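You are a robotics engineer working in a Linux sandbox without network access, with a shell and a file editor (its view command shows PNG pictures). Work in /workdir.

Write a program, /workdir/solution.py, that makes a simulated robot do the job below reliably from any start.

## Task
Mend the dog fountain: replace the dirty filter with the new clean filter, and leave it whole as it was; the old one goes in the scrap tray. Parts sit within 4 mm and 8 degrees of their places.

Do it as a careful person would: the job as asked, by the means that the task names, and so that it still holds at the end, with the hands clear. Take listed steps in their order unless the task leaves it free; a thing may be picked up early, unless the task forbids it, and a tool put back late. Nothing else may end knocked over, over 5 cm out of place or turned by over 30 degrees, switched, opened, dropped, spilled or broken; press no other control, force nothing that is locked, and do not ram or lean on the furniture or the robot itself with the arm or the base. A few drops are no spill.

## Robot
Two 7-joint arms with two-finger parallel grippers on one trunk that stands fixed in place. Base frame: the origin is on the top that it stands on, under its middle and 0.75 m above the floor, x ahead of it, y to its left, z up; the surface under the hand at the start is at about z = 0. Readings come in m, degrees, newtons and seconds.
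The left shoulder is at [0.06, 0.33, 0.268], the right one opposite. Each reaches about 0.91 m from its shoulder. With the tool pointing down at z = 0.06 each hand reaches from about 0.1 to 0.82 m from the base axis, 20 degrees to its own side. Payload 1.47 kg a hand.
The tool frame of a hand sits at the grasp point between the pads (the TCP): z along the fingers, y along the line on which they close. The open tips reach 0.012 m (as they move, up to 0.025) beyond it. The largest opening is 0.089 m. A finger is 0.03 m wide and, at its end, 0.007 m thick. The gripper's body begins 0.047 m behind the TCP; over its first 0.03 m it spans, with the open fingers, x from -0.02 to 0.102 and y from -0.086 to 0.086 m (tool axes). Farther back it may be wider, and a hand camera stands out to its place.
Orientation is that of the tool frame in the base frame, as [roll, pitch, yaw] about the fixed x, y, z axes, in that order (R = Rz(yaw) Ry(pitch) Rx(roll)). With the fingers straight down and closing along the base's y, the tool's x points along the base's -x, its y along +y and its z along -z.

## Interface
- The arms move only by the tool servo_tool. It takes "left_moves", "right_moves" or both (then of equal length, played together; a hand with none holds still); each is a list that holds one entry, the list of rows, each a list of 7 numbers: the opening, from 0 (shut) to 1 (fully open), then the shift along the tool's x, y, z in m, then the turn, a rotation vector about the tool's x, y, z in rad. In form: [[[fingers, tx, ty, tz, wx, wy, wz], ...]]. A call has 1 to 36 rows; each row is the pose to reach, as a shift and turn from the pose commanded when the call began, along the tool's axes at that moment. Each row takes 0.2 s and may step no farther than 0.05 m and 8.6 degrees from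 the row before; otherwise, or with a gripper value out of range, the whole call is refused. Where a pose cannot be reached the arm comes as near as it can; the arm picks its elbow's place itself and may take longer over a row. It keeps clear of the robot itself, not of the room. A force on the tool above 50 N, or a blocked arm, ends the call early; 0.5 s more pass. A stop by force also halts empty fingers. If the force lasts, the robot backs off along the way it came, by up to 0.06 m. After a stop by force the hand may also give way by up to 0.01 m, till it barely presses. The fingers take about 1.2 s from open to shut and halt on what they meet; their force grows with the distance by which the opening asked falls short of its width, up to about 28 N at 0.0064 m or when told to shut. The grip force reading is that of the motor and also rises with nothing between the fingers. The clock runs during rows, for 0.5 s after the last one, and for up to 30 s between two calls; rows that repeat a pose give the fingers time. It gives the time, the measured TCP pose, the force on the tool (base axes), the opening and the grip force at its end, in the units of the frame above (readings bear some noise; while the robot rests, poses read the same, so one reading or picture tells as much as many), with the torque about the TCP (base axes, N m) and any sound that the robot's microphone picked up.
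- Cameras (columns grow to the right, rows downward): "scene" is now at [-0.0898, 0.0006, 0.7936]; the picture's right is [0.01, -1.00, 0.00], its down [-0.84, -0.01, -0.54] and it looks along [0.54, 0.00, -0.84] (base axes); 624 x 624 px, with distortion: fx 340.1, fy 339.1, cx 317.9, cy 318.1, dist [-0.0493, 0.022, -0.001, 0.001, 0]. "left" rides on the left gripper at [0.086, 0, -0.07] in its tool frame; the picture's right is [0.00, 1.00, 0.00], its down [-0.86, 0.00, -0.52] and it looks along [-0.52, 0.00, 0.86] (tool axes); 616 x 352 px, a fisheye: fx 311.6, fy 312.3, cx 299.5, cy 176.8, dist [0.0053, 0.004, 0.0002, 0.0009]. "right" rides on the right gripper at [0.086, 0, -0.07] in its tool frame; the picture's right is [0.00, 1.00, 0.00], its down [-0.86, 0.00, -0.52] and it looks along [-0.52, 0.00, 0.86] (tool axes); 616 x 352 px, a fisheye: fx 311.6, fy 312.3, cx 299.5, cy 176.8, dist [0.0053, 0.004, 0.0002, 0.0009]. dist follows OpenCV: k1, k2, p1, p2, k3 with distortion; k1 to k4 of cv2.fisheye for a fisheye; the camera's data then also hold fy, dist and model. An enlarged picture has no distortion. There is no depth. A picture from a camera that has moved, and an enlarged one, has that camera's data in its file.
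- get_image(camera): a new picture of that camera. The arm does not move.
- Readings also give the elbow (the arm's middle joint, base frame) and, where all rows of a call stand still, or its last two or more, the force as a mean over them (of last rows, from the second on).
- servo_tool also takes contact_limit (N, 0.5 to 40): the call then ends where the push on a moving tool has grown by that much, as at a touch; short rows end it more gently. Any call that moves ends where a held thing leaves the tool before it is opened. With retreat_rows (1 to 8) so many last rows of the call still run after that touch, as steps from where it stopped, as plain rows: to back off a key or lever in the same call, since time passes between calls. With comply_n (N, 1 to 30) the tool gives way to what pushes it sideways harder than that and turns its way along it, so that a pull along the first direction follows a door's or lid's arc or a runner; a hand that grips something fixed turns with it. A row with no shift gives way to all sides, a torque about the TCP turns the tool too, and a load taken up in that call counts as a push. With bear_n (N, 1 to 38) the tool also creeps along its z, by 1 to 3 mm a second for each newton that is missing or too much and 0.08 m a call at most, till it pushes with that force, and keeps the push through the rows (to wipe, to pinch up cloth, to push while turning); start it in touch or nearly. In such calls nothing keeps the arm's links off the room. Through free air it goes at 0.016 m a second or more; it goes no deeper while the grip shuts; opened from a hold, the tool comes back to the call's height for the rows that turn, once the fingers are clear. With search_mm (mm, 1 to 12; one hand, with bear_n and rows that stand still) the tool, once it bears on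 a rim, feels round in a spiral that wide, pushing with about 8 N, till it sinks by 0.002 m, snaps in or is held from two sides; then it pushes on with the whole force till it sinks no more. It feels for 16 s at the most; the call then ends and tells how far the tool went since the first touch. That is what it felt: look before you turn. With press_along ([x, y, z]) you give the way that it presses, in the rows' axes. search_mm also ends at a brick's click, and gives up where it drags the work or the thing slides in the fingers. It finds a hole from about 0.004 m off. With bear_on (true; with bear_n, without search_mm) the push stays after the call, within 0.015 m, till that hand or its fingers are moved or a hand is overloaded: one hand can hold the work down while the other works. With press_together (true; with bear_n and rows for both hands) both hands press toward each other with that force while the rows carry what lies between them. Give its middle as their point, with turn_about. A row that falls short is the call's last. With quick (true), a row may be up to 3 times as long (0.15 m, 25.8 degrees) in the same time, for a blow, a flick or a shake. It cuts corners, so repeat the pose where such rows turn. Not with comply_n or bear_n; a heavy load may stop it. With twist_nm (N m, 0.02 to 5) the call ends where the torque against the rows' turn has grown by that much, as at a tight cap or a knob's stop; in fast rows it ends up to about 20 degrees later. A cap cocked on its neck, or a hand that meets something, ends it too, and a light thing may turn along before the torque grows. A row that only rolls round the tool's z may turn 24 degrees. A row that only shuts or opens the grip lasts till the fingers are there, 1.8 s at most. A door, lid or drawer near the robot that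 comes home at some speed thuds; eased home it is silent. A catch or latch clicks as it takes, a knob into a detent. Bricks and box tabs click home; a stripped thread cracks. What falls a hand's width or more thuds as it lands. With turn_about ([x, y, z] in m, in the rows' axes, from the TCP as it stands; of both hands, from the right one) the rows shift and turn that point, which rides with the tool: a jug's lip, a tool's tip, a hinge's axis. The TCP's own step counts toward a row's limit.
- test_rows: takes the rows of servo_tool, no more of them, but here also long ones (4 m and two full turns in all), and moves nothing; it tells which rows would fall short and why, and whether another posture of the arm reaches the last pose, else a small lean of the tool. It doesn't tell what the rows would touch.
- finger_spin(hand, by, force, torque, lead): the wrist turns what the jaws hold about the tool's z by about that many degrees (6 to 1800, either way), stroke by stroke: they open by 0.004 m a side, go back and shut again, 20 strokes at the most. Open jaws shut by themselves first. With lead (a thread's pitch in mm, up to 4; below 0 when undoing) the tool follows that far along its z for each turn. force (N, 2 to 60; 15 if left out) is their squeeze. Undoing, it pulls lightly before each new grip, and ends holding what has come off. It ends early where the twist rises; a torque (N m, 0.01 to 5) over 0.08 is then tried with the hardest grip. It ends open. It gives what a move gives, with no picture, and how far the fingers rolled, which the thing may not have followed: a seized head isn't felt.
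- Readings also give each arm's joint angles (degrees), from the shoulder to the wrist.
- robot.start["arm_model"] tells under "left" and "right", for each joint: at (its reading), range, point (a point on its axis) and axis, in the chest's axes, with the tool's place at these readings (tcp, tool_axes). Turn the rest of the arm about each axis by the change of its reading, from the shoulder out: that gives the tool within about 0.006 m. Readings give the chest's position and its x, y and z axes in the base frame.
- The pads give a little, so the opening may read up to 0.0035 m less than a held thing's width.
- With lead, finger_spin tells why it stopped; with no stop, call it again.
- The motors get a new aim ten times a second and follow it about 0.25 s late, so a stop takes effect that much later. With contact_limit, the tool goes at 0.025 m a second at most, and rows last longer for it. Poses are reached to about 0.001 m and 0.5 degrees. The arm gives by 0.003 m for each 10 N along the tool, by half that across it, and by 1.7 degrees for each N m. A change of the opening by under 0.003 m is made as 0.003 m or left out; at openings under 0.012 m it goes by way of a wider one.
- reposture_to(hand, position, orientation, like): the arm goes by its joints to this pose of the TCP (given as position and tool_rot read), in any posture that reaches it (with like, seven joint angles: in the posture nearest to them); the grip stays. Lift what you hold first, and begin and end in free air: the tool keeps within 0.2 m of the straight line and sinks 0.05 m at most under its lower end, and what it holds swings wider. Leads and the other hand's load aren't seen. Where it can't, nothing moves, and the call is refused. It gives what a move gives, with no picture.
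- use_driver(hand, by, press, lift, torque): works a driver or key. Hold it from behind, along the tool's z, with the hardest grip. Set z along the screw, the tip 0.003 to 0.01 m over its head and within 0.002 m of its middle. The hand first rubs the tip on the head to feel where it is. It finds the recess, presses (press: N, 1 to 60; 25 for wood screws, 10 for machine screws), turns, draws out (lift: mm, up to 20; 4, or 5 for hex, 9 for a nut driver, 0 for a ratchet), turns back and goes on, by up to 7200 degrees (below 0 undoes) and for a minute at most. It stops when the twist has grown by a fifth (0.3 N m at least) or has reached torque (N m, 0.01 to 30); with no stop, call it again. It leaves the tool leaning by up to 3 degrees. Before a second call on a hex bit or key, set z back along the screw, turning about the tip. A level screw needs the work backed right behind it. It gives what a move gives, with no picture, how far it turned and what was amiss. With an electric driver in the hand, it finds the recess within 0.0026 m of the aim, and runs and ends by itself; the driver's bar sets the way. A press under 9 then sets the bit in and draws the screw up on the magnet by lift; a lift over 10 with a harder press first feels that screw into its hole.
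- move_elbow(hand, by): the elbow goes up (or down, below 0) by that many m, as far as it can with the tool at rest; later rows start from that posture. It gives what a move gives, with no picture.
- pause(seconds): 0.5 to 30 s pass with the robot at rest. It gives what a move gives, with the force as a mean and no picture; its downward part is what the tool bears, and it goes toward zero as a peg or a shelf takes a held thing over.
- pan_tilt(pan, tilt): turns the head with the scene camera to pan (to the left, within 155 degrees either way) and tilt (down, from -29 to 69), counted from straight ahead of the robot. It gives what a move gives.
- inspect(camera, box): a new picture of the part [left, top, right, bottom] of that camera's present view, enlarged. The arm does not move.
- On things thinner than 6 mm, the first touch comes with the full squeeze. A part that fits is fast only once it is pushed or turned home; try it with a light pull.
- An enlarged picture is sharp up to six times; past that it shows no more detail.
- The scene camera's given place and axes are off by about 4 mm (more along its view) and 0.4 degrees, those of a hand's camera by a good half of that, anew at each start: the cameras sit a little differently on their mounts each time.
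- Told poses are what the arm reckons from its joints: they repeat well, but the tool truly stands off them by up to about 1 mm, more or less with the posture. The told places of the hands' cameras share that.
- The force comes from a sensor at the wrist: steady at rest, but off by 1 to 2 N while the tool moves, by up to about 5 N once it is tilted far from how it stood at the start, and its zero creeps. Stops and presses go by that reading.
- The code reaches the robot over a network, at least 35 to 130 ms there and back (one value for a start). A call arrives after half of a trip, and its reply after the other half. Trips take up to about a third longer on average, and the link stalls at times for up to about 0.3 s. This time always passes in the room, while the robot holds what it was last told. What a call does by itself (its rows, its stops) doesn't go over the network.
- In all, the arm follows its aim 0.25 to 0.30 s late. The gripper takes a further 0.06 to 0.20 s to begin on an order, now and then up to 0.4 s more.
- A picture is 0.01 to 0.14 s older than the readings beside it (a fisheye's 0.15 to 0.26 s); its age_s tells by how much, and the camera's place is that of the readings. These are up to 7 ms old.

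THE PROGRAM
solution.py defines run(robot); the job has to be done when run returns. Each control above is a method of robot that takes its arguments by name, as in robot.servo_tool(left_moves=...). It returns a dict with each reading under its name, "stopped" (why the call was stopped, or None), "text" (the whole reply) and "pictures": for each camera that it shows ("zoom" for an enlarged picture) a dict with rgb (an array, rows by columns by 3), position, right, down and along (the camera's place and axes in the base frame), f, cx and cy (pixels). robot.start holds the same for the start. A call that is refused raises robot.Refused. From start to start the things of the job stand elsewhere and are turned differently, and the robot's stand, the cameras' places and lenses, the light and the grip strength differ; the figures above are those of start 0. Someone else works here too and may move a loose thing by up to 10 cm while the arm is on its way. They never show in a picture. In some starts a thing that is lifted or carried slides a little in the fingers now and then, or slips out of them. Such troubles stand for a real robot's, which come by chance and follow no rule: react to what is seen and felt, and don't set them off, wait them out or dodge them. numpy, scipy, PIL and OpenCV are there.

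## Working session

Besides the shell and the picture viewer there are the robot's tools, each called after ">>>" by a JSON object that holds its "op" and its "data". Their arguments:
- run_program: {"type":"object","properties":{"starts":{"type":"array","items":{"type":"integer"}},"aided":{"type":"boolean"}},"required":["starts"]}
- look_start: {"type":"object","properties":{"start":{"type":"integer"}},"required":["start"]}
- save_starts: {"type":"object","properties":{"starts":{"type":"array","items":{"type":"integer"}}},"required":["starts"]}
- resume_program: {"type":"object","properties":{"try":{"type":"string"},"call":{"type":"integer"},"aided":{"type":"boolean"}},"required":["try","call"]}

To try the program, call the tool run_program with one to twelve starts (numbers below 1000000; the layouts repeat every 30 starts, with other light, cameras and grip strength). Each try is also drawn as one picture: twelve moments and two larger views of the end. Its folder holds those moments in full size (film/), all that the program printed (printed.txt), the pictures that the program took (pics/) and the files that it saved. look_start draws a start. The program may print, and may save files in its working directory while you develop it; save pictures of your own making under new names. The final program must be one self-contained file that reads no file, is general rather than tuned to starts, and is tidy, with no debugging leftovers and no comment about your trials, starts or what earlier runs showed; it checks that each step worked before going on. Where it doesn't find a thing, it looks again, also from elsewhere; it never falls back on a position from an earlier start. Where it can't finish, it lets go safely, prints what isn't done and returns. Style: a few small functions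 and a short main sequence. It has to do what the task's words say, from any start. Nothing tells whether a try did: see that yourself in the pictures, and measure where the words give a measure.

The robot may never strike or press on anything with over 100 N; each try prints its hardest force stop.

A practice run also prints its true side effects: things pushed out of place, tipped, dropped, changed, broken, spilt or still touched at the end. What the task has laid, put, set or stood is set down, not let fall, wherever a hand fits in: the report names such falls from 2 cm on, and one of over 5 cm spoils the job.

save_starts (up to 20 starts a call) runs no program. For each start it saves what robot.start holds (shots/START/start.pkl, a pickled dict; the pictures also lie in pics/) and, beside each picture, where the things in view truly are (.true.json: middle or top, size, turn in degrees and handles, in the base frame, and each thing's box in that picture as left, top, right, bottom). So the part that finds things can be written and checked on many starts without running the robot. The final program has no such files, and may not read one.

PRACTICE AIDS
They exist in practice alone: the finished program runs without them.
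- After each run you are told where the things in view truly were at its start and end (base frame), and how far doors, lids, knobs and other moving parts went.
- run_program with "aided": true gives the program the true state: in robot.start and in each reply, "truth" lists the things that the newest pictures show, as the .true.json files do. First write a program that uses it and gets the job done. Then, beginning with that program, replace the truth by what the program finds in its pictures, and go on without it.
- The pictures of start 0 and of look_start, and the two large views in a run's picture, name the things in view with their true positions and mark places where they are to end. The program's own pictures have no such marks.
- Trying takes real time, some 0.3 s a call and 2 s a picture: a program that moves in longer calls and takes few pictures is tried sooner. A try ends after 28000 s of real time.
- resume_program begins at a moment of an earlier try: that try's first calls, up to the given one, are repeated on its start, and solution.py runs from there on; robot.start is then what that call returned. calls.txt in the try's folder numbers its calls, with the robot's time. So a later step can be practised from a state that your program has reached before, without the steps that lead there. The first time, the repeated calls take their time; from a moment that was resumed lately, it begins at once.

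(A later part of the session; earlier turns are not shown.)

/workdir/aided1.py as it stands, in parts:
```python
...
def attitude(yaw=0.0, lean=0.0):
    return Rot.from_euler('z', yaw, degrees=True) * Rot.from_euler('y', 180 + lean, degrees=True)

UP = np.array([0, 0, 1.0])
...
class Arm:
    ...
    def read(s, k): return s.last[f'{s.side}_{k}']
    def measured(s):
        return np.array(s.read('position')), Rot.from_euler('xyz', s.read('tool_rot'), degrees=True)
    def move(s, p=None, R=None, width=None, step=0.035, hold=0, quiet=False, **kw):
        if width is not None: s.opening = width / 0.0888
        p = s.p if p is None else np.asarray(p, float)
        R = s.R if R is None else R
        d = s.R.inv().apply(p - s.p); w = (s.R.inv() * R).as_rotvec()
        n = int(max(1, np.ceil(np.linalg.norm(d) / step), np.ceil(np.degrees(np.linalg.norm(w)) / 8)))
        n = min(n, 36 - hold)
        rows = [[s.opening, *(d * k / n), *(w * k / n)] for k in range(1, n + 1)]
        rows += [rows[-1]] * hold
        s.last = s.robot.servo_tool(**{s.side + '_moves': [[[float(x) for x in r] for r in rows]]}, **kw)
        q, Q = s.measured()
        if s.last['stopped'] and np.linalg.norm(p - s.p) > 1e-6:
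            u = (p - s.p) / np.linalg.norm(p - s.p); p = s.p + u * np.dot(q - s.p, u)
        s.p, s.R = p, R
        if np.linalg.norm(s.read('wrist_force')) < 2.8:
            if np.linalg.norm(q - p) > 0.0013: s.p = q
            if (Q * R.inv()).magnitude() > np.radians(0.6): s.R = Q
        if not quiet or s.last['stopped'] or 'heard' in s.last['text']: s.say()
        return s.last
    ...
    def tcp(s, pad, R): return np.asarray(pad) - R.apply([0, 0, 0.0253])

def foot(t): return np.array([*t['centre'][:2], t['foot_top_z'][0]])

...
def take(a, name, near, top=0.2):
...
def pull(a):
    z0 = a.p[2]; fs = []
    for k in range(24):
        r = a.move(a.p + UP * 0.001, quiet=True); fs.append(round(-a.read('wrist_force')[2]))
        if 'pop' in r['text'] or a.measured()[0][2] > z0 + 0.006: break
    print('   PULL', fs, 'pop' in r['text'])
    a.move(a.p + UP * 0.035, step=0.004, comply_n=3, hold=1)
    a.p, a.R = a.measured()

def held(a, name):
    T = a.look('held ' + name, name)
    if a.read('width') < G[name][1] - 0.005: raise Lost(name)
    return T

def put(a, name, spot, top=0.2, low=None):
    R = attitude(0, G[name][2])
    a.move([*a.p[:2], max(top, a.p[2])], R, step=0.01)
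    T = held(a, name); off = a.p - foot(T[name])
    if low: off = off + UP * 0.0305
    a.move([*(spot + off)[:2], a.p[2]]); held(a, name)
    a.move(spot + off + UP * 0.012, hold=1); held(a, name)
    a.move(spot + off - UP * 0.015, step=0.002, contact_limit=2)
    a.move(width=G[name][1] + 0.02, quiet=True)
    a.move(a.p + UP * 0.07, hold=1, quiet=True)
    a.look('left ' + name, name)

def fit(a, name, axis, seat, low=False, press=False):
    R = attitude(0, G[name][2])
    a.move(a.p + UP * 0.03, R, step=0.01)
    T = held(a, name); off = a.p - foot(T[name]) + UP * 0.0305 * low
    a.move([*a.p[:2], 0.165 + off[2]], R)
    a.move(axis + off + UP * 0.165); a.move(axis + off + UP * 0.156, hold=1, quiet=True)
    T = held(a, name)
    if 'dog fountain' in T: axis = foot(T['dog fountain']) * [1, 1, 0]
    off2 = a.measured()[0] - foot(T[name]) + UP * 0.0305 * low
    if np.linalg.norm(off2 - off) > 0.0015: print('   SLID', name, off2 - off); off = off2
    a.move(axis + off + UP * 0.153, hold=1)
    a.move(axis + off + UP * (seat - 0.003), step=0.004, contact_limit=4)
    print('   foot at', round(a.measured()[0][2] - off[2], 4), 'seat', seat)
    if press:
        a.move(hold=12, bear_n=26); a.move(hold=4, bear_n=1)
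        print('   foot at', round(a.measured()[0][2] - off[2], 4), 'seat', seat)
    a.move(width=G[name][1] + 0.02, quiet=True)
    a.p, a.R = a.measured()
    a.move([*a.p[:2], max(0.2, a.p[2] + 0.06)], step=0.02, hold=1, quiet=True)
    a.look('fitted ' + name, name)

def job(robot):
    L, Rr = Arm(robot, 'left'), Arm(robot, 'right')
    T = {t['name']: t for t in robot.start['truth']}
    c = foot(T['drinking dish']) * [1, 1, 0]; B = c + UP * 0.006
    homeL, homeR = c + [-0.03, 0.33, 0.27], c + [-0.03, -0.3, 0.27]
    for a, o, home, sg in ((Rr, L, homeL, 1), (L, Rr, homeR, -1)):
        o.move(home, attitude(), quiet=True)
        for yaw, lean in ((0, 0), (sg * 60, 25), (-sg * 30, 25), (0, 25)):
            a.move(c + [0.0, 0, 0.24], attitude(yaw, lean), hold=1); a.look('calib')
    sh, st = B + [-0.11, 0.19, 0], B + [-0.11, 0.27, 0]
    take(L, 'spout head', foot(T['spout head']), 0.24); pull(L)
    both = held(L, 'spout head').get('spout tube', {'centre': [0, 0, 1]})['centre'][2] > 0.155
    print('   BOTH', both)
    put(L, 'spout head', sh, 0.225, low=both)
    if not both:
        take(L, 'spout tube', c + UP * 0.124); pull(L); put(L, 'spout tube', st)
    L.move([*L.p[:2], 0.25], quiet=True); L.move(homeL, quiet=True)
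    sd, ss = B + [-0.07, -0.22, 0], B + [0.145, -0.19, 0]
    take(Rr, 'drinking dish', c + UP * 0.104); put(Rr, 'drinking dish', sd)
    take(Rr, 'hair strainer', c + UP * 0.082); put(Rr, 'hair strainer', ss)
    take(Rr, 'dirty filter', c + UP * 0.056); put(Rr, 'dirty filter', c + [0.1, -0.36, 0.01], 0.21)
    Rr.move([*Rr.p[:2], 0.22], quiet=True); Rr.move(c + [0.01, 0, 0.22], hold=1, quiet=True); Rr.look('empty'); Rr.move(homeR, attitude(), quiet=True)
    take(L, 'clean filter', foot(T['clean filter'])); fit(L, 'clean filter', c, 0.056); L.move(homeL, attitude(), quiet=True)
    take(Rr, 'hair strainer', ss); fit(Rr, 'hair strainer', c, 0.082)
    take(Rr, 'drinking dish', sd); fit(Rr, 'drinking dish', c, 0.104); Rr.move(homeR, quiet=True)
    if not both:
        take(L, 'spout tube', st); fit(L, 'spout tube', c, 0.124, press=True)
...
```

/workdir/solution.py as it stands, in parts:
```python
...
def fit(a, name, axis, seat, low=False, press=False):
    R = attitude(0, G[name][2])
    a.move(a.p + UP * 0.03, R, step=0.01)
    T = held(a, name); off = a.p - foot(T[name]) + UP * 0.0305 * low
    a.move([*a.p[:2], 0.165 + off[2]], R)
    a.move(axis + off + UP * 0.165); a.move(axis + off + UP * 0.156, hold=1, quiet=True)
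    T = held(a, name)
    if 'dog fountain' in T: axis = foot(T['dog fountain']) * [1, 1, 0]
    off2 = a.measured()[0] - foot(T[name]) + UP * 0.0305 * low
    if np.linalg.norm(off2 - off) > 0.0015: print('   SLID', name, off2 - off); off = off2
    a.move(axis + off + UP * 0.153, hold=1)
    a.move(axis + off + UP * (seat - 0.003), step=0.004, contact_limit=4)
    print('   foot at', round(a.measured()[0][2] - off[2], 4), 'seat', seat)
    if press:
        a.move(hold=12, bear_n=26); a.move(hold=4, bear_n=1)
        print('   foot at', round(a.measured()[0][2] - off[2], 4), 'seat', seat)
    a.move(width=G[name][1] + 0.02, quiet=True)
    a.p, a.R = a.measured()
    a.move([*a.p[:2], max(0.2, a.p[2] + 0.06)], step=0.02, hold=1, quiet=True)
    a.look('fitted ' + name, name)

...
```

```bash
cd /workdir; python3 - <<'EOF'
s=open('aided1.py').read()
s=s.replace('''    a.move(a.p + UP * 0.035, step=0.004, comply_n=3, hold=1)
    a.p, a.R = a.measured()
''','''    a.move(a.p + UP * 0.035, step=0.004, hold=1)

def steady(a, c):
    R = Rot.from_euler('x', 45, degrees=True) * attitude()
    tip = c + [0, -0.07, 0.107]
    a.move(a.tcp(tip + [0, -0.1, 0.1], R), R, width=0, quiet=True)
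    a.move(a.tcp(tip + UP * 0.02, R), R, hold=1)
    a.move(a.tcp(tip - UP * 0.01, R), R, step=0.003, contact_limit=3)
    a.move(a.p - UP * 0.005, hold=1)
    a.robot.get_image(camera='scene')

def unsteady(a, home):
    a.move(a.p + [0, -0.01, 0.04]); a.move(home, attitude(), quiet=True)

def free_spot(a, radius, c, things):
    sh = np.array([0.06, 0.33 if a.side == 'left' else -0.33])
    X = np.stack(np.meshgrid(np.arange(0.166, 0.566, 0.005), c[1] + np.arange(-0.46, 0.46, 0.005)), -1).reshape(-1, 2)
    d = lambda p, Y=X: np.linalg.norm(Y - p[:2], axis=1)
    edge = np.min([0.2, 0.46] - abs(X - c[:2] - [0.03, 0]), axis=1) - radius + 0.03
    tray = np.linalg.norm(np.maximum(abs(X - c[:2] - [0.1, -0.36]) - 0.075, 0), axis=1) - radius
    room = np.min([edge, tray, d(c) - 0.097 - max(radius, 0.06), d(c, X - [0.09, 0]) - 0.115] + [d(p) - r - radius for p, r in things], axis=0)
    score = np.minimum(room, 0.05) - 0.05 * d(c) - 0.03 * d(sh) - (d(sh) < 0.22) - (d(sh) > 0.6)
    k = score.argmax(); spot = np.array([*X[k], 0.006]); things.append((spot, radius))
    print('   SPOT', spot, room[k].round(3)); return spot
''')
s=s.replace('''    a.move(axis + off + UP * (seat - 0.003), step=0.004, contact_limit=4)
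''','''    for k in range(4):
        a.move(axis + off + UP * (seat - 0.003), step=0.004, contact_limit=4 + 2 * k)
        if a.measured()[0][2] - off[2] < seat + 0.004: break
''')
s=s.replace('''    sh, st = B + [-0.11, 0.19, 0], B + [-0.11, 0.27, 0]
    take(L, 'spout head', foot(T['spout head']), 0.24); pull(L)''','''    things = [(foot(T['clean filter']), 0.055)]
    sd = free_spot(Rr, 0.097, c, things); ss = free_spot(Rr, 0.06, c, things)
    sh = free_spot(L, 0.035, c, things); st = free_spot(L, 0.035, c, things)
    steady(Rr, c)
    take(L, 'spout head', foot(T['spout head']), 0.24); pull(L)''')
s=s.replace('''    L.move([*L.p[:2], 0.25], quiet=True); L.move(homeL, quiet=True)
    sd, ss = B + [-0.07, -0.22, 0], B + [0.145, -0.19, 0]
''','''    L.move([*L.p[:2], 0.25], quiet=True); L.move(homeL, quiet=True); unsteady(Rr, homeR)
''')
s=s.replace("for yaw, lean in ((0, 0), (sg * 60, 25), (-sg * 30, 25), (0, 25)):","for yaw, lean in ((0, 0), (-sg * 70, 25), (0, 25)):")
s=s.replace("a.move([*(spot + off)[:2], a.p[2]]); held(a, name)","a.move([*(spot + off)[:2], a.p[2]])")
s=s.replace("        if not quiet or s.last['stopped'] or","        if not quiet or 'reach' in s.last['text'] or s.last['stopped'] or")
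open('aided2.py','w').write(s)
EOF
cp aided2.py solution.py
```

```text
(no output)
```

>>> {"op": "run_program", "data": {"starts": [4], "aided": true}}

```text
start 4: the program ran to its end; ended at 300 s after 241 calls; force stops 0; side effects: none; picture: runs/011_start4/film.png
truly, at the start (base frame, m): clean filter middle [0.427, 0.332, 0.019], turned 140.0 degrees; drinking dish middle [0.336, 0.1, 0.114], turned -90.0 degrees; spout tube middle [0.336, 0.1, 0.144], turned -90.0 degrees; spout head middle [0.336, 0.1, 0.166], turned -90.0 degrees; fountain scrap top [0.436, -0.26, 0.01], turned -90.0 degrees; dog fountain middle [0.336, 0.1, 0.077], turned -90.0 degrees; grey work board middle [0.366, 0.1, 0.003], turned -90.0 degrees; scrap tray middle [0.436, -0.26, 0.019], turned -90.0 degrees
truly, at the end (base frame, m): drinking dish middle [0.336, 0.104, 0.114], turned -87.0 degrees; spout tube middle [0.335, 0.103, 0.144], turned -90.0 degrees; spout head middle [0.34, 0.101, 0.171], turned -92.0 degrees; dirty filter middle [0.437, -0.26, 0.023], turned -88.0 degrees; fountain scrap top [0.436, -0.26, 0.01], turned -90.0 degrees; scrap tray middle [0.436, -0.26, 0.019], turned -90.0 degrees; dog fountain middle [0.335, 0.103, 0.077], turned -87.0 degrees; grey work board middle [0.366, 0.1, 0.003], turned -90.0 degrees
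changed by as much 
259.4 l [0.3349, 0.1041, 0.1585] [-179.9, 0.2, -179.8] F [-0.1, -0.2, 1.1] w 0.0241 gf 28.2 stopped in row 7 (left hand): the force on the tool changed by as much 
   foot at 0.1262 seat 0.124
262.6 l [0.3355, 0.1031, 0.1562] [-179.9, 0.2, -179.8] F [-6.7, 7.9, 26.0] w 0.0241 gf 28.1  
264.2 l [0.3348, 0.1034, 0.1564] [-180.0, 0.2, -179.8] F [0.1, 0.0, 1.8] w 0.0241 gf 28.1  
   foot at 0.1241 seat 0.124
   fitted spout tube spout tube ([0.335, 0.104, 0.146], -91.0, 0, [0.126, 0.166]) rel [  0.   0. -70.]
   above spout head spout head ([0.281, 0.301, 0.018], -90.0, 0, [0.006, 0.029]) rel [  1.   1. -88.]
   close spout head spout head ([0.281, 0.301, 0.018], -90.0, 0, [0.006, 0.029]) rel [ -0.  -0. -48.]
276.2 l [0.281, 0.3019, 0.0364] [180.0, 0.0, -179.9] F [0.0, 0.0, 0.5] w 0.0501 gf 27.5  
277.5 l [0.2809, 0.3015, 0.0672] [180.0, 0.0, -179.8] F [0.1, 0.1, 0.4] w 0.0501 gf 28.0  
   held spout head spout head ([0.281, 0.302, 0.048], -90.0, 0, [0.036, 0.06]) rel [  0.   1. -19.]
279.1 l [0.2809, 0.3009, 0.196] [180.0, 0.0, -179.9] F [0.3, -0.1, 0.1] w 0.0501 gf 27.8  
281.0 l [0.3364, 0.0984, 0.2109] [180.0, 0.0, -179.8] F [0.3, 0.1, 0.0] w 0.0501 gf 27.5  
   held spout head spout head ([0.336, 0.1, 0.183], -90.0, 0, [0.171, 0.195]) rel [  0.   1. -19.]
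283.2 l [0.3365, 0.1007, 0.1949] [-179.8, 0.2, -179.9] F [-4.2, 2.0, 22.9] w 0.0501 gf 27.6  ['heard: snap']
284.4 l [0.3387, 0.0999, 0.1926] [-179.6, 0.4, -179.9] F [-0.2, -0.3, 0.1] w 0.0479 gf 27.0 stopped in row 3 (left hand): the force on the tool changed by as much 
285.8 l [0.3381, 0.1006, 0.1866] [-179.6, 0.3, -179.9] F [-0.1, -0.2, 0.5] w 0.0479 gf 27.0 stopped in row 4 (left hand): the force on the tool changed by as much 
287.0 l [0.338, 0.1006, 0.1862] [-179.6, 0.3, -179.9] F [-0.1, 0.0, -0.3] w 0.0479 gf 27.8 stopped in row 3 (left hand): the force on the tool changed by as much 
288.2 l [0.3383, 0.1005, 0.1856] [-179.6, 0.3, -179.9] F [-0.3, 0.0, 0.6] w 0.0479 gf 27.3 stopped in row 3 (left hand): the force on the tool changed by as much 
   foot at 0.1553 seat 0.138
291.4 l [0.3403, 0.1001, 0.1829] [-179.5, 0.7, -179.8] F [-2.5, 7.5, 24.8] w 0.0484 gf 27.5  
293.2 l [0.3402, 0.1002, 0.1829] [-179.4, 0.6, -179.8] F [3.3, -1.2, 2.4] w 0.0484 gf 27.1  
   foot at 0.1526 seat 0.138
   fitted spout head spout head ([0.34, 0.101, 0.171], -92.0, 29, [0.144, 0.198]) rel [  2.   0. -70.]
300.0 l [0.3068, 0.429, 0.2707] [-179.6, 0.2, -179.8] F [-0.3, -0.2, 0.0] w 0.0697 gf 0.0
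```

```bash
cd /workdir; sed -n '7,45p' runs/011_start4/printed.txt | cut -c1-170 | sed 's/stopped in row/STOP/; s/ gf [0-9.]*//'; P=runs/011_start4/pics; ls $P/*scene.png; ls runs/011_start4/film
```

```text
   SPOT [ 0.261 -0.11   0.006] 0.028
   SPOT [ 0.466 -0.065  0.006] 0.053
   SPOT [0.281 0.3   0.006] 0.05
   SPOT [0.261 0.42  0.006] 0.052
24.7 r [0.3362, 0.0121, 0.1453] [135.1, -0.2, 179.9] F [-0.1, -0.5, 0.1] w 0.0  
26.8 r [0.3356, 0.0126, 0.1278] [135.1, -0.2, 179.9] F [0.4, -0.7, 0.9] w 0.0 STOP 8 (right hand): the force on the tool changed by as muc 
27.9 r [0.3358, 0.013, 0.1277] [134.9, 0.0, 180.0] F [-2.6, -3.6, 13.4] w 0.0  
   above spout head spout head ([0.336, 0.1, 0.166], -90.0, 0, [0.155, 0.178]) rel [ -0.  -1. -89.]
   close spout head spout head ([0.336, 0.1, 0.166], -90.0, 0, [0.155, 0.178]) rel [ -1.  -1. -49.]
36.2 l [0.3366, 0.1, 0.1859] [179.9, 0.3, 179.9] F [-0.5, -2.5, 2.1] w 0.0501  
45.2 l [0.3366, 0.1001, 0.1933] [179.8, 0.4, 179.9] F [-1.4, 0.9, -2.2] w 0.0501  ['heard: pop']
   PULL [0, 2, 6, 8, 11, 13, 15, 15, 16, 16, 2] True
47.9 l [0.3363, 0.0999, 0.2318] [179.7, 0.3, 179.9] F [0.0, -0.2, -0.3] w 0.0501  
   held spout head spout head ([0.336, 0.1, 0.212], -90.0, 0, [0.2, 0.224]) rel [ -0.   0. -20.]
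   BOTH False
48.8 l [0.3363, 0.1, 0.2315] [179.7, 0.3, 179.9] F [0.0, -0.1, -0.2] w 0.0501  
   held spout head spout head ([0.336, 0.1, 0.212], -90.0, 0, [0.2, 0.223]) rel [ -0.   0. -20.]
50.8 l [0.2812, 0.2997, 0.2313] [179.7, 0.3, 179.9] F [-0.2, -0.1, -0.2] w 0.0501  
52.9 l [0.2817, 0.3005, 0.0499] [179.8, 0.3, 179.9] F [-0.1, -0.1, 0.1] w 0.0501  
   held spout head spout head ([0.281, 0.301, 0.03], -90.0, 0, [0.018, 0.042]) rel [ -1.   1. -20.]
55.3 l [0.282, 0.3006, 0.0375] [179.7, 0.3, 179.9] F [0.3, -0.4, 0.8] w 0.0501 STOP 9 (left hand): the force on the tool changed by as much 
   left spout head spout head ([0.281, 0.301, 0.018], -90.0, 0, [0.006, 0.029]) rel [ -1.   1. -89.]
   above spout tube spout tube ([0.336, 0.101, 0.144], -90.0, 0, [0.124, 0.164]) rel [ -0.   1. -83.]
   close spout tube spout tube ([0.336, 0.101, 0.144], -90.0, 0, [0.124, 0.164]) rel [ -0.  -1. -43.]
67.7 l [0.336, 0.1005, 0.157] [179.9, 0.4, 179.9] F [0.0, -2.8, 0.2] w 0.0241  
74.3 l [0.3352, 0.1033, 0.1627] [179.6, 0.2, 180.0] F [-7.0, 6.2, -2.4] w 0.0241  ['heard: pop']
   PULL [0, 2, 4, 7, 9, 9, 10, 2] True
77.0 l [0.3365, 0.101, 0.1993] [179.7, 0.3, 179.9] F [0.2, 0.0, -0.2] w 0.0241  
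77.8 l [0.3364, 0.1011, 0.1991] [179.7, 0.3, 179.9] F [0.0, -0.1, -0.2] w 0.0241  
   held spout tube spout tube ([0.336, 0.101, 0.186], -90.0, 0, [0.166, 0.207]) rel [ -0.  -0. -13.]
80.5 l [0.2608, 0.4205, 0.2001] [179.7, 0.3, 179.9] F [-0.1, -0.2, 0.1] w 0.0241  
82.3 l [0.2615, 0.4206, 0.0524] [179.7, 0.3, 179.9] F [-0.2, -0.2, 0.2] w 0.0241  
   held spout tube spout tube ([0.261, 0.421, 0.04], -90.0, 0, [0.02, 0.06]) rel [ -1.   0. -12.]
84.8 l [0.2616, 0.4208, 0.0386] [179.7, 0.4, 179.9] F [-0.1, 0.1, 0.4] w 0.0241 STOP 9 (left hand): the force on the tool changed by as much 
   left spout tube spout tube ([0.262, 0.421, 0.026], -90.0, 0, [0.006, 0.046]) rel [  1.   0. -82.]
91.2 r [0.3365, 0.0026, 0.1676] [134.8, 0.2, 179.9] F [0.5, -0.3, 0.0] w 0.0  
   above drinking dish drinking dish ([0.335, 0.103, 0.114], -87.0, 0, [0.104, 0.124]) rel [ -1.   2. -92.]
   close drinking dish drinking dish ([0.335, 0.103, 0.114], -87.0, 0, [0.104, 0.124]) rel [  0.   0. -51.]
103.3 r [0.3346, 0.1032, 0.1354] [-179.8, -0.1, -179.8] F [-0.4, 1.3, 0.2] w 0.0319  
runs/011_start4/pics/000_scene.png
runs/011_start4/pics/023_scene.png
00_0s.png
01_18s.png
02_39s.png
03_56s.png
04_73s.png
05_97s.png
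06_116s.png
07_149s.png
08_177s.png
09_211s.png
10_264s.png
11_300s.png
```

View /workdir/runs/011_start4/film.png

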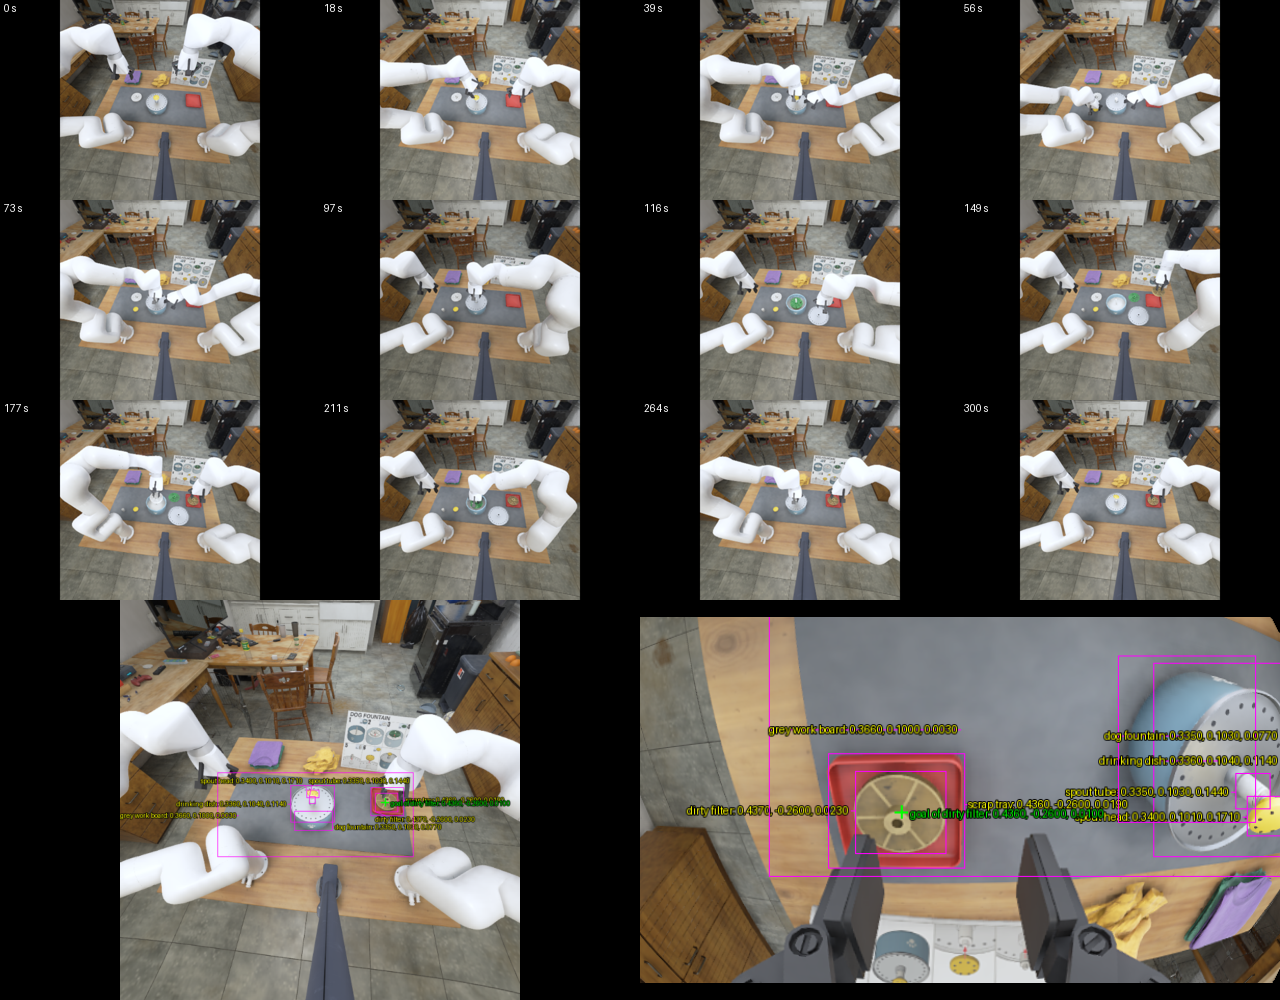

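```bash
cd /workdir; python3 - <<'EOF'
s=open('aided2.py').read()
s=s.replace("    if 'dog fountain' in T: axis = foot(T['dog fountain']) * [1, 1, 0]\n","    for n in ('drinking dish', 'dog fountain'):\n        if n in T and n != name: axis = np.array([*T[n]['centre'][:2], axis[2]])\n")
s=s.replace("a.move(hold=12, bear_n=26); a.move(hold=4, bear_n=1)","a.move(hold=12, bear_n=24); a.move(hold=4, bear_n=1)")
open('aided2.py','w').write(s)
EOF
cp aided2.py solution.py
```

```text
(no output)
```

>>> {"op": "run_program", "data": {"starts": [1,2,3,5,6,7,8,9,10,11,14,18], "aided": true}}

```text
start 1: the program ran to its end; ended at 188 s after 153 calls; force stops 0; side effects: none; picture: runs/012_start1/film.png
truly, at the start (base frame, m): clean filter middle [0.413, 0.394, 0.019], turned -54.0 degrees; drinking dish middle [0.336, 0.0, 0.114], turned -90.0 degrees; spout tube middle [0.336, 0.0, 0.144], turned -90.0 degrees; spout head middle [0.336, 0.0, 0.166], turned -90.0 degrees; fountain scrap top [0.436, -0.36, 0.01], turned -90.0 degrees; dog fountain middle [0.336, 0.0, 0.077], turned -90.0 degrees; grey work board middle [0.366, 0.0, 0.003], turned -90.0 degrees; scrap tray middle [0.436, -0.36, 0.019], turned -90.0 degrees
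truly, at the end (base frame, m): clean filter middle [0.337, 0.0, 0.069], turned -55.0 degrees; hair strainer middle [0.337, -0.001, 0.092], turned -95.0 degrees; drinking dish middle [0.261, -0.209, 0.016], turned -90.0 degrees; spout tube middle [0.22, 0.174, 0.026], turned -90.0 degrees; spout head middle [0.22, 0.174, 0.048], turned -90.0 degrees; dirty filter middle [0.435, -0.359, 0.023], turned -90.0 degrees; fountain scrap top [0.436, -0.36, 0.01], turned -90.0 degrees; dog fountain middle [0.337, 0.0, 0.077], turned -90.0 degrees; scrap tray middle [0.436, -0.36, 0.019], turned -90.0 degrees; grey work board middle [0.366, 0.0, 0.003], turned -90.0 degrees
79.9] F [0.2, -0.3, 0.2] w 0.0317 gf 28.1  
164.1 r [0.4658, -0.1643, 0.0665] [179.8, -0.2, -179.9] F [0.1, -0.3, -0.4] w 0.0317 gf 27.7  
   held hair strainer hair strainer ([0.466, -0.164, 0.046], -95.0, 0, [0.036, 0.056]) rel [  0.   0. -21.]
165.6 r [0.4659, -0.1651, 0.1958] [179.9, -0.3, -179.8] F [0.1, -0.4, -0.1] w 0.0317 gf 28.2  
167.3 r [0.3359, -0.0017, 0.1969] [179.9, -0.3, -179.9] F [0.3, -0.4, -0.4] w 0.0317 gf 27.9  
   held hair strainer hair strainer ([0.336, -0.001, 0.166], -95.0, 0, [0.156, 0.176]) rel [  0.   0. -20.]
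169.3 r [0.3367, -0.0008, 0.1828] [179.9, -0.2, -179.9] F [0.1, -0.4, -0.4] w 0.0317 gf 28.2  
173.9 r [0.3374, -0.0005, 0.1125] [179.9, -0.2, -179.9] F [0.2, -0.7, 0.7] w 0.0317 gf 28.3 stopped in row 19 (right hand): the force on the tool changed by as mu 
   foot at 0.0822 seat 0.082
   fitted hair strainer hair strainer ([0.337, -0.001, 0.092], -95.0, 0, [0.082, 0.102]) rel [  -0.    0. -108.]
   above drinking dish drinking dish ([0.261, -0.209, 0.016], -90.0, 0, [0.006, 0.026]) rel [  1.   1. -91.]
   close drinking dish drinking dish ([0.261, -0.209, 0.016], -90.0, 0, [0.006, 0.026]) rel [ -1.   0. -52.]
183.5 r [0.2617, -0.2093, 0.0634] [-180.0, 0.0, -179.9] F [0.1, -0.4, 0.1] w 0.0517 gf 0.1  ["right hand out of reach, approached as far as the arm can: row 1 (row 1: the arm would meet the robot's body; short by 0.006 m and 0.0 degrees)"]
185.1 r [0.2616, -0.2093, 0.0634] [-180.0, 0.0, -179.9] F [0.2, -0.5, -0.1] w 0.0 gf 22.7  
186.2 r [0.2609, -0.2092, 0.0939] [179.9, 0.1, -179.9] F [0.2, -0.5, -0.2] w 0.0 gf 22.9  
   held drinking dish drinking dish ([0.261, -0.209, 0.016], -90.0, 0, [0.006, 0.026]) rel [  0.   0. -78.]
LOST drinking dish
[('clean filter', [0.337, 0.0, 0.069], 0), ('hair strainer', [0.337, -0.001, 0.092], 0), ('drinking dish', [0.261, -0.209, 0.016], 0), ('spout tube', [0.22, 0.174, 0.026], 0), ('spout head', [0.22, 0.174, 0.048], 0), ('dirty filter', [0.435, -0.359, 0.023], 0)]
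[('clean filter', [0.337, 0.0, 0.069], 0), ('hair strainer', [0.337, -0.001, 0.092], 0), ('drinking dish', [0.261, -0.209, 0.016], 0), ('spout tube', [0.22, 0.174, 0.026], 0), ('spout head', [0.22, 0.174, 0.048], 0), ('dirty filter', [0.435, -0.359, 0.023], 0)]
[('clean filter', [0.337, 0.0, 0.069], 0), ('hair strainer', [0.337, -0.001, 0.092], 0), ('drinking dish', [0.261, -0.209, 0.016], 0), ('spout tube', [0.22, 0.174, 0.026], 0), ('spout head', [0.22, 0.174, 0.048], 0), ('dirty filter', [0.435, -0.359, 0.023], 0)]

start 2: the program ran to its end; ended at 237 s after 183 calls; force stops 0; side effects: none; picture: runs/012_start2/film.png
truly, at the start (base frame, m): clean filter middle [0.481, 0.44, 0.019], turned 125.0 degrees; drinking dish middle [0.336, 0.05, 0.114], turned -90.0 degrees; spout tube middle [0.336, 0.05, 0.144], turned -90.0 degrees; spout head middle [0.336, 0.05, 0.166], turned -90.0 degrees; fountain scrap top [0.436, -0.31, 0.01], turned -90.0 degrees; dog fountain middle [0.336, 0.05, 0.077], turned -90.0 degrees; scrap tray middle [0.436, -0.31, 0.019], turned -90.0 degrees; grey work board middle [0.366, 0.05, 0.003], turned -90.0 degrees
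truly, at the end (base frame, m): drinking dish middle [0.337, 0.05, 0.114], turned -90.0 degrees; spout tube middle [0.336, 0.05, 0.144], turned -90.0 degrees; spout head middle [0.336, 0.05, 0.166], turned -90.0 degrees; dirty filter middle [0.437, -0.31, 0.023], turned -90.0 degrees; fountain scrap top [0.436, -0.31, 0.01], turned -90.0 degrees; scrap tray middle [0.436, -0.31, 0.019], turned -90.0 degrees; dog fountain middle [0.336, 0.05, 0.077], turned -90.0 degrees; grey work board middle [0.366, 0.05, 0.003], turned -90.0 degrees; dog fountain leaflet middle [0.709, -0.291, 0.133], turned -90.0 degrees
, 0.026]) rel [  0.  -0. -52.]
189.8 r [0.2604, -0.16, 0.0375] [-179.9, 0.0, -180.0] F [0.0, -0.3, 0.1] w 0.0319 gf 28.0  
191.0 r [0.2606, -0.1606, 0.068] [-179.9, 0.0, -180.0] F [0.1, -0.3, -2.0] w 0.0319 gf 27.9  
   held drinking dish drinking dish ([0.261, -0.16, 0.046], -90.0, 0, [0.036, 0.057]) rel [  0.   1. -22.]
192.6 r [0.2603, -0.1604, 0.1964] [-179.8, -0.1, -180.0] F [0.2, -0.1, -1.9] w 0.0319 gf 28.3  
194.8 r [0.3368, 0.0501, 0.1954] [-179.9, 0.0, -179.9] F [0.2, -0.5, -1.7] w 0.0319 gf 28.5  
   held drinking dish drinking dish ([0.338, 0.05, 0.165], -90.0, 0, [0.155, 0.175]) rel [  1.   0. -22.]
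196.9 r [0.3349, 0.0504, 0.1843] [-179.9, 0.0, -180.0] F [0.5, -0.5, -1.4] w 0.0319 gf 27.6  
200.4 r [0.3359, 0.0505, 0.1355] [-179.9, 0.0, -180.0] F [0.3, 0.0, 0.1] w 0.0319 gf 28.3 stopped in row 13 (right hand): the force on the tool changed by as mu 
   foot at 0.1042 seat 0.104
   fitted drinking dish drinking dish ([0.337, 0.051, 0.114], -90.0, 0, [0.104, 0.124]) rel [  2.   1. -86.]
   above spout head spout head ([0.266, 0.246, 0.048], -90.0, 0, [0.036, 0.059]) rel [  1.   0. -89.]
   close spout head spout head ([0.266, 0.246, 0.048], -90.0, 0, [0.036, 0.059]) rel [  1.  -1. -48.]
215.9 l [0.2653, 0.2463, 0.0665] [-179.8, -0.2, 180.0] F [0.2, -0.2, 0.4] w 0.0499 gf 27.1  
217.1 l [0.2655, 0.247, 0.0962] [-179.8, -0.2, 180.0] F [0.0, -0.3, -0.5] w 0.0499 gf 27.2  
   held spout head spout head ([0.267, 0.247, 0.077], -90.0, 1, [0.065, 0.089]) rel [  2.   0. -19.]
218.6 l [0.2659, 0.2464, 0.2267] [-179.8, -0.2, 180.0] F [0.3, -0.2, 0.2] w 0.0499 gf 27.4  
221.2 l [0.3354, 0.0501, 0.2272] [-179.8, -0.2, 180.0] F [0.0, -0.3, -0.3] w 0.0499 gf 27.2  
   held spout head spout head ([0.336, 0.05, 0.199], -90.0, 1, [0.187, 0.211]) rel [  1.   0. -19.]
224.2 l [0.3351, 0.0498, 0.2147] [-179.8, -0.2, 180.0] F [-0.1, -0.4, 0.2] w 0.0499 gf 26.8  
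226.6 l [0.335, 0.0499, 0.1859] [-179.9, -0.1, 180.0] F [-0.1, 0.7, 0.7] w 0.0499 gf 27.4 stopped in row 8 (left hand): the force on the tool changed by as much 
   foot at 0.1241 seat 0.124
229.9 l [0.3352, 0.0497, 0.1847] [179.8, -0.1, -179.9] F [-5.7, 9.9, 24.1] w 0.0499 gf 27.5  ['heard: snap']
231.5 l [0.3352, 0.05, 0.1848] [180.0, -0.2, -180.0] F [-0.6, 1.4, 2.8] w 0.0499 gf 27.3  
   foot at 0.123 seat 0.124
   fitted spout head spout head ([0.336, 0.05, 0.166], -90.0, 0, [0.154, 0.178]) rel [  1.  -0. -78.]
236.8 l [0.3048, 0.3809, 0.2688] [-179.8, -0.1, -180.0] F [0.1, -0.6, 0.0] w 0.0701 gf 0.2

start 3: the program ran to its end; ended at 227 s after 184 calls; force stops 0; side effects: none; picture: runs/012_start3/film.png
truly, at the start (base frame, m): clean filter middle [0.442, 0.268, 0.019], turned -34.0 degrees; drinking dish middle [0.336, 0.0, 0.114], turned -90.0 degrees; spout tube middle [0.336, 0.0, 0.144], turned -90.0 degrees; spout head middle [0.336, 0.0, 0.166], turned -90.0 degrees; fountain scrap top [0.436, -0.36, 0.01], turned -90.0 degrees; dog fountain middle [0.336, 0.0, 0.077], turned -90.0 degrees; grey work board middle [0.366, 0.0, 0.003], turned -90.0 degrees; scrap tray middle [0.436, -0.36, 0.019], turned -90.0 degrees
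truly, at the end (base frame, m): drinking dish middle [0.337, 0.001, 0.114], turned -90.0 degrees; spout tube middle [0.337, 0.0, 0.144], turned -90.0 degrees; spout head middle [0.337, 0.0, 0.166], turned -90.0 degrees; dirty filter middle [0.438, -0.358, 0.023], turned -90.0 degrees; fountain scrap top [0.436, -0.36, 0.01], turned -90.0 degrees; scrap tray middle [0.436, -0.36, 0.019], turned -90.0 degrees; dog fountain middle [0.337, 0.0, 0.077], turned -90.0 degrees; grey work board middle [0.366, 0.0, 0.003], turned -90.0 degrees; dog fountain leaflet middle [0.693, -0.362, 0.133], turned -89.0 degrees
uld meet the robot's body; short by 0.008 m and 0.0 degrees)"]
184.4 r [0.263, -0.2096, 0.0452] [180.0, -0.2, 179.8] F [-0.1, 0.2, 0.6] w 0.032 gf 28.6  
185.6 r [0.263, -0.2101, 0.0752] [180.0, -0.2, 179.8] F [0.2, 0.3, -1.8] w 0.032 gf 27.9  
   held drinking dish drinking dish ([0.263, -0.21, 0.046], -90.0, 0, [0.036, 0.056]) rel [  0.   0. -29.]
187.0 r [0.2631, -0.2094, 0.2051] [179.9, -0.3, 179.8] F [0.2, 0.2, -1.9] w 0.032 gf 27.5  
189.0 r [0.3366, 0.0008, 0.2038] [-180.0, -0.4, 179.9] F [0.1, 0.3, -1.5] w 0.032 gf 27.6  
   held drinking dish drinking dish ([0.336, 0.001, 0.166], -90.0, 0, [0.156, 0.176]) rel [ -1.   0. -29.]
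191.0 r [0.3365, 0.0007, 0.1916] [-180.0, -0.4, 179.9] F [0.1, 0.4, -1.6] w 0.032 gf 28.6  
194.4 r [0.3365, 0.0005, 0.1427] [-180.0, -0.4, 179.9] F [-0.2, 0.3, 0.4] w 0.032 gf 27.6 stopped in row 13 (right hand): the force on the tool changed by as mu 
   foot at 0.1035 seat 0.104
   fitted drinking dish drinking dish ([0.336, 0.001, 0.114], -90.0, 0, [0.104, 0.124]) rel [  0.   1. -89.]
   above spout head spout head ([0.221, 0.174, 0.048], -90.0, 0, [0.036, 0.059]) rel [  1.  -1. -89.]
   close spout head spout head ([0.221, 0.174, 0.048], -90.0, 0, [0.036, 0.059]) rel [  0.  -0. -49.]
208.3 l [0.2204, 0.1745, 0.0663] [179.8, 0.0, -179.9] F [-0.1, 0.1, 0.5] w 0.05 gf 27.6  
209.4 l [0.2203, 0.1739, 0.0965] [179.8, 0.0, -180.0] F [0.1, 0.2, -0.7] w 0.05 gf 27.7  
   held spout head spout head ([0.221, 0.174, 0.077], -90.0, 0, [0.066, 0.089]) rel [  1.   0. -20.]
210.9 l [0.2206, 0.1741, 0.2256] [179.9, 0.1, -179.9] F [0.4, 0.2, -0.2] w 0.05 gf 27.4  
212.7 l [0.3358, -0.0004, 0.226] [179.8, 0.1, -179.9] F [0.3, 0.4, -0.4] w 0.05 gf 27.7  
   held spout head spout head ([0.337, -0.001, 0.198], -90.0, 0, [0.186, 0.209]) rel [  1.  -1. -18.]
214.7 l [0.3358, -0.0006, 0.2132] [179.8, 0.0, -179.9] F [-0.4, 0.0, -0.8] w 0.05 gf 27.6  
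217.1 l [0.3357, -0.0005, 0.1862] [179.8, 0.0, -179.9] F [0.1, 0.2, 0.5] w 0.05 gf 27.3 stopped in row 8 (left hand): the force on the tool changed by as much 
   foot at 0.1254 seat 0.124
220.2 l [0.3361, -0.0003, 0.1845] [179.6, 0.0, -179.9] F [-7.0, 9.7, 22.3] w 0.05 gf 27.4  ['heard: snap']
221.8 l [0.336, -0.0001, 0.1845] [179.8, 0.0, -179.9] F [-0.6, 1.1, 2.2] w 0.05 gf 27.7  
   foot at 0.1237 seat 0.124
   fitted spout head spout head ([0.337, 0.0, 0.166], -90.0, 0, [0.154, 0.177]) rel [  1.   0. -78.]
227.3 l [0.3059, 0.3299, 0.2695] [179.8, 0.0, -179.9] F [-0.1, 0.0, -0.6] w 0.07 gf 0.1

start 5: the program ran to its end; ended at 192 s after 156 calls; force stops 0; side effects: none; picture: runs/012_start5/film.png
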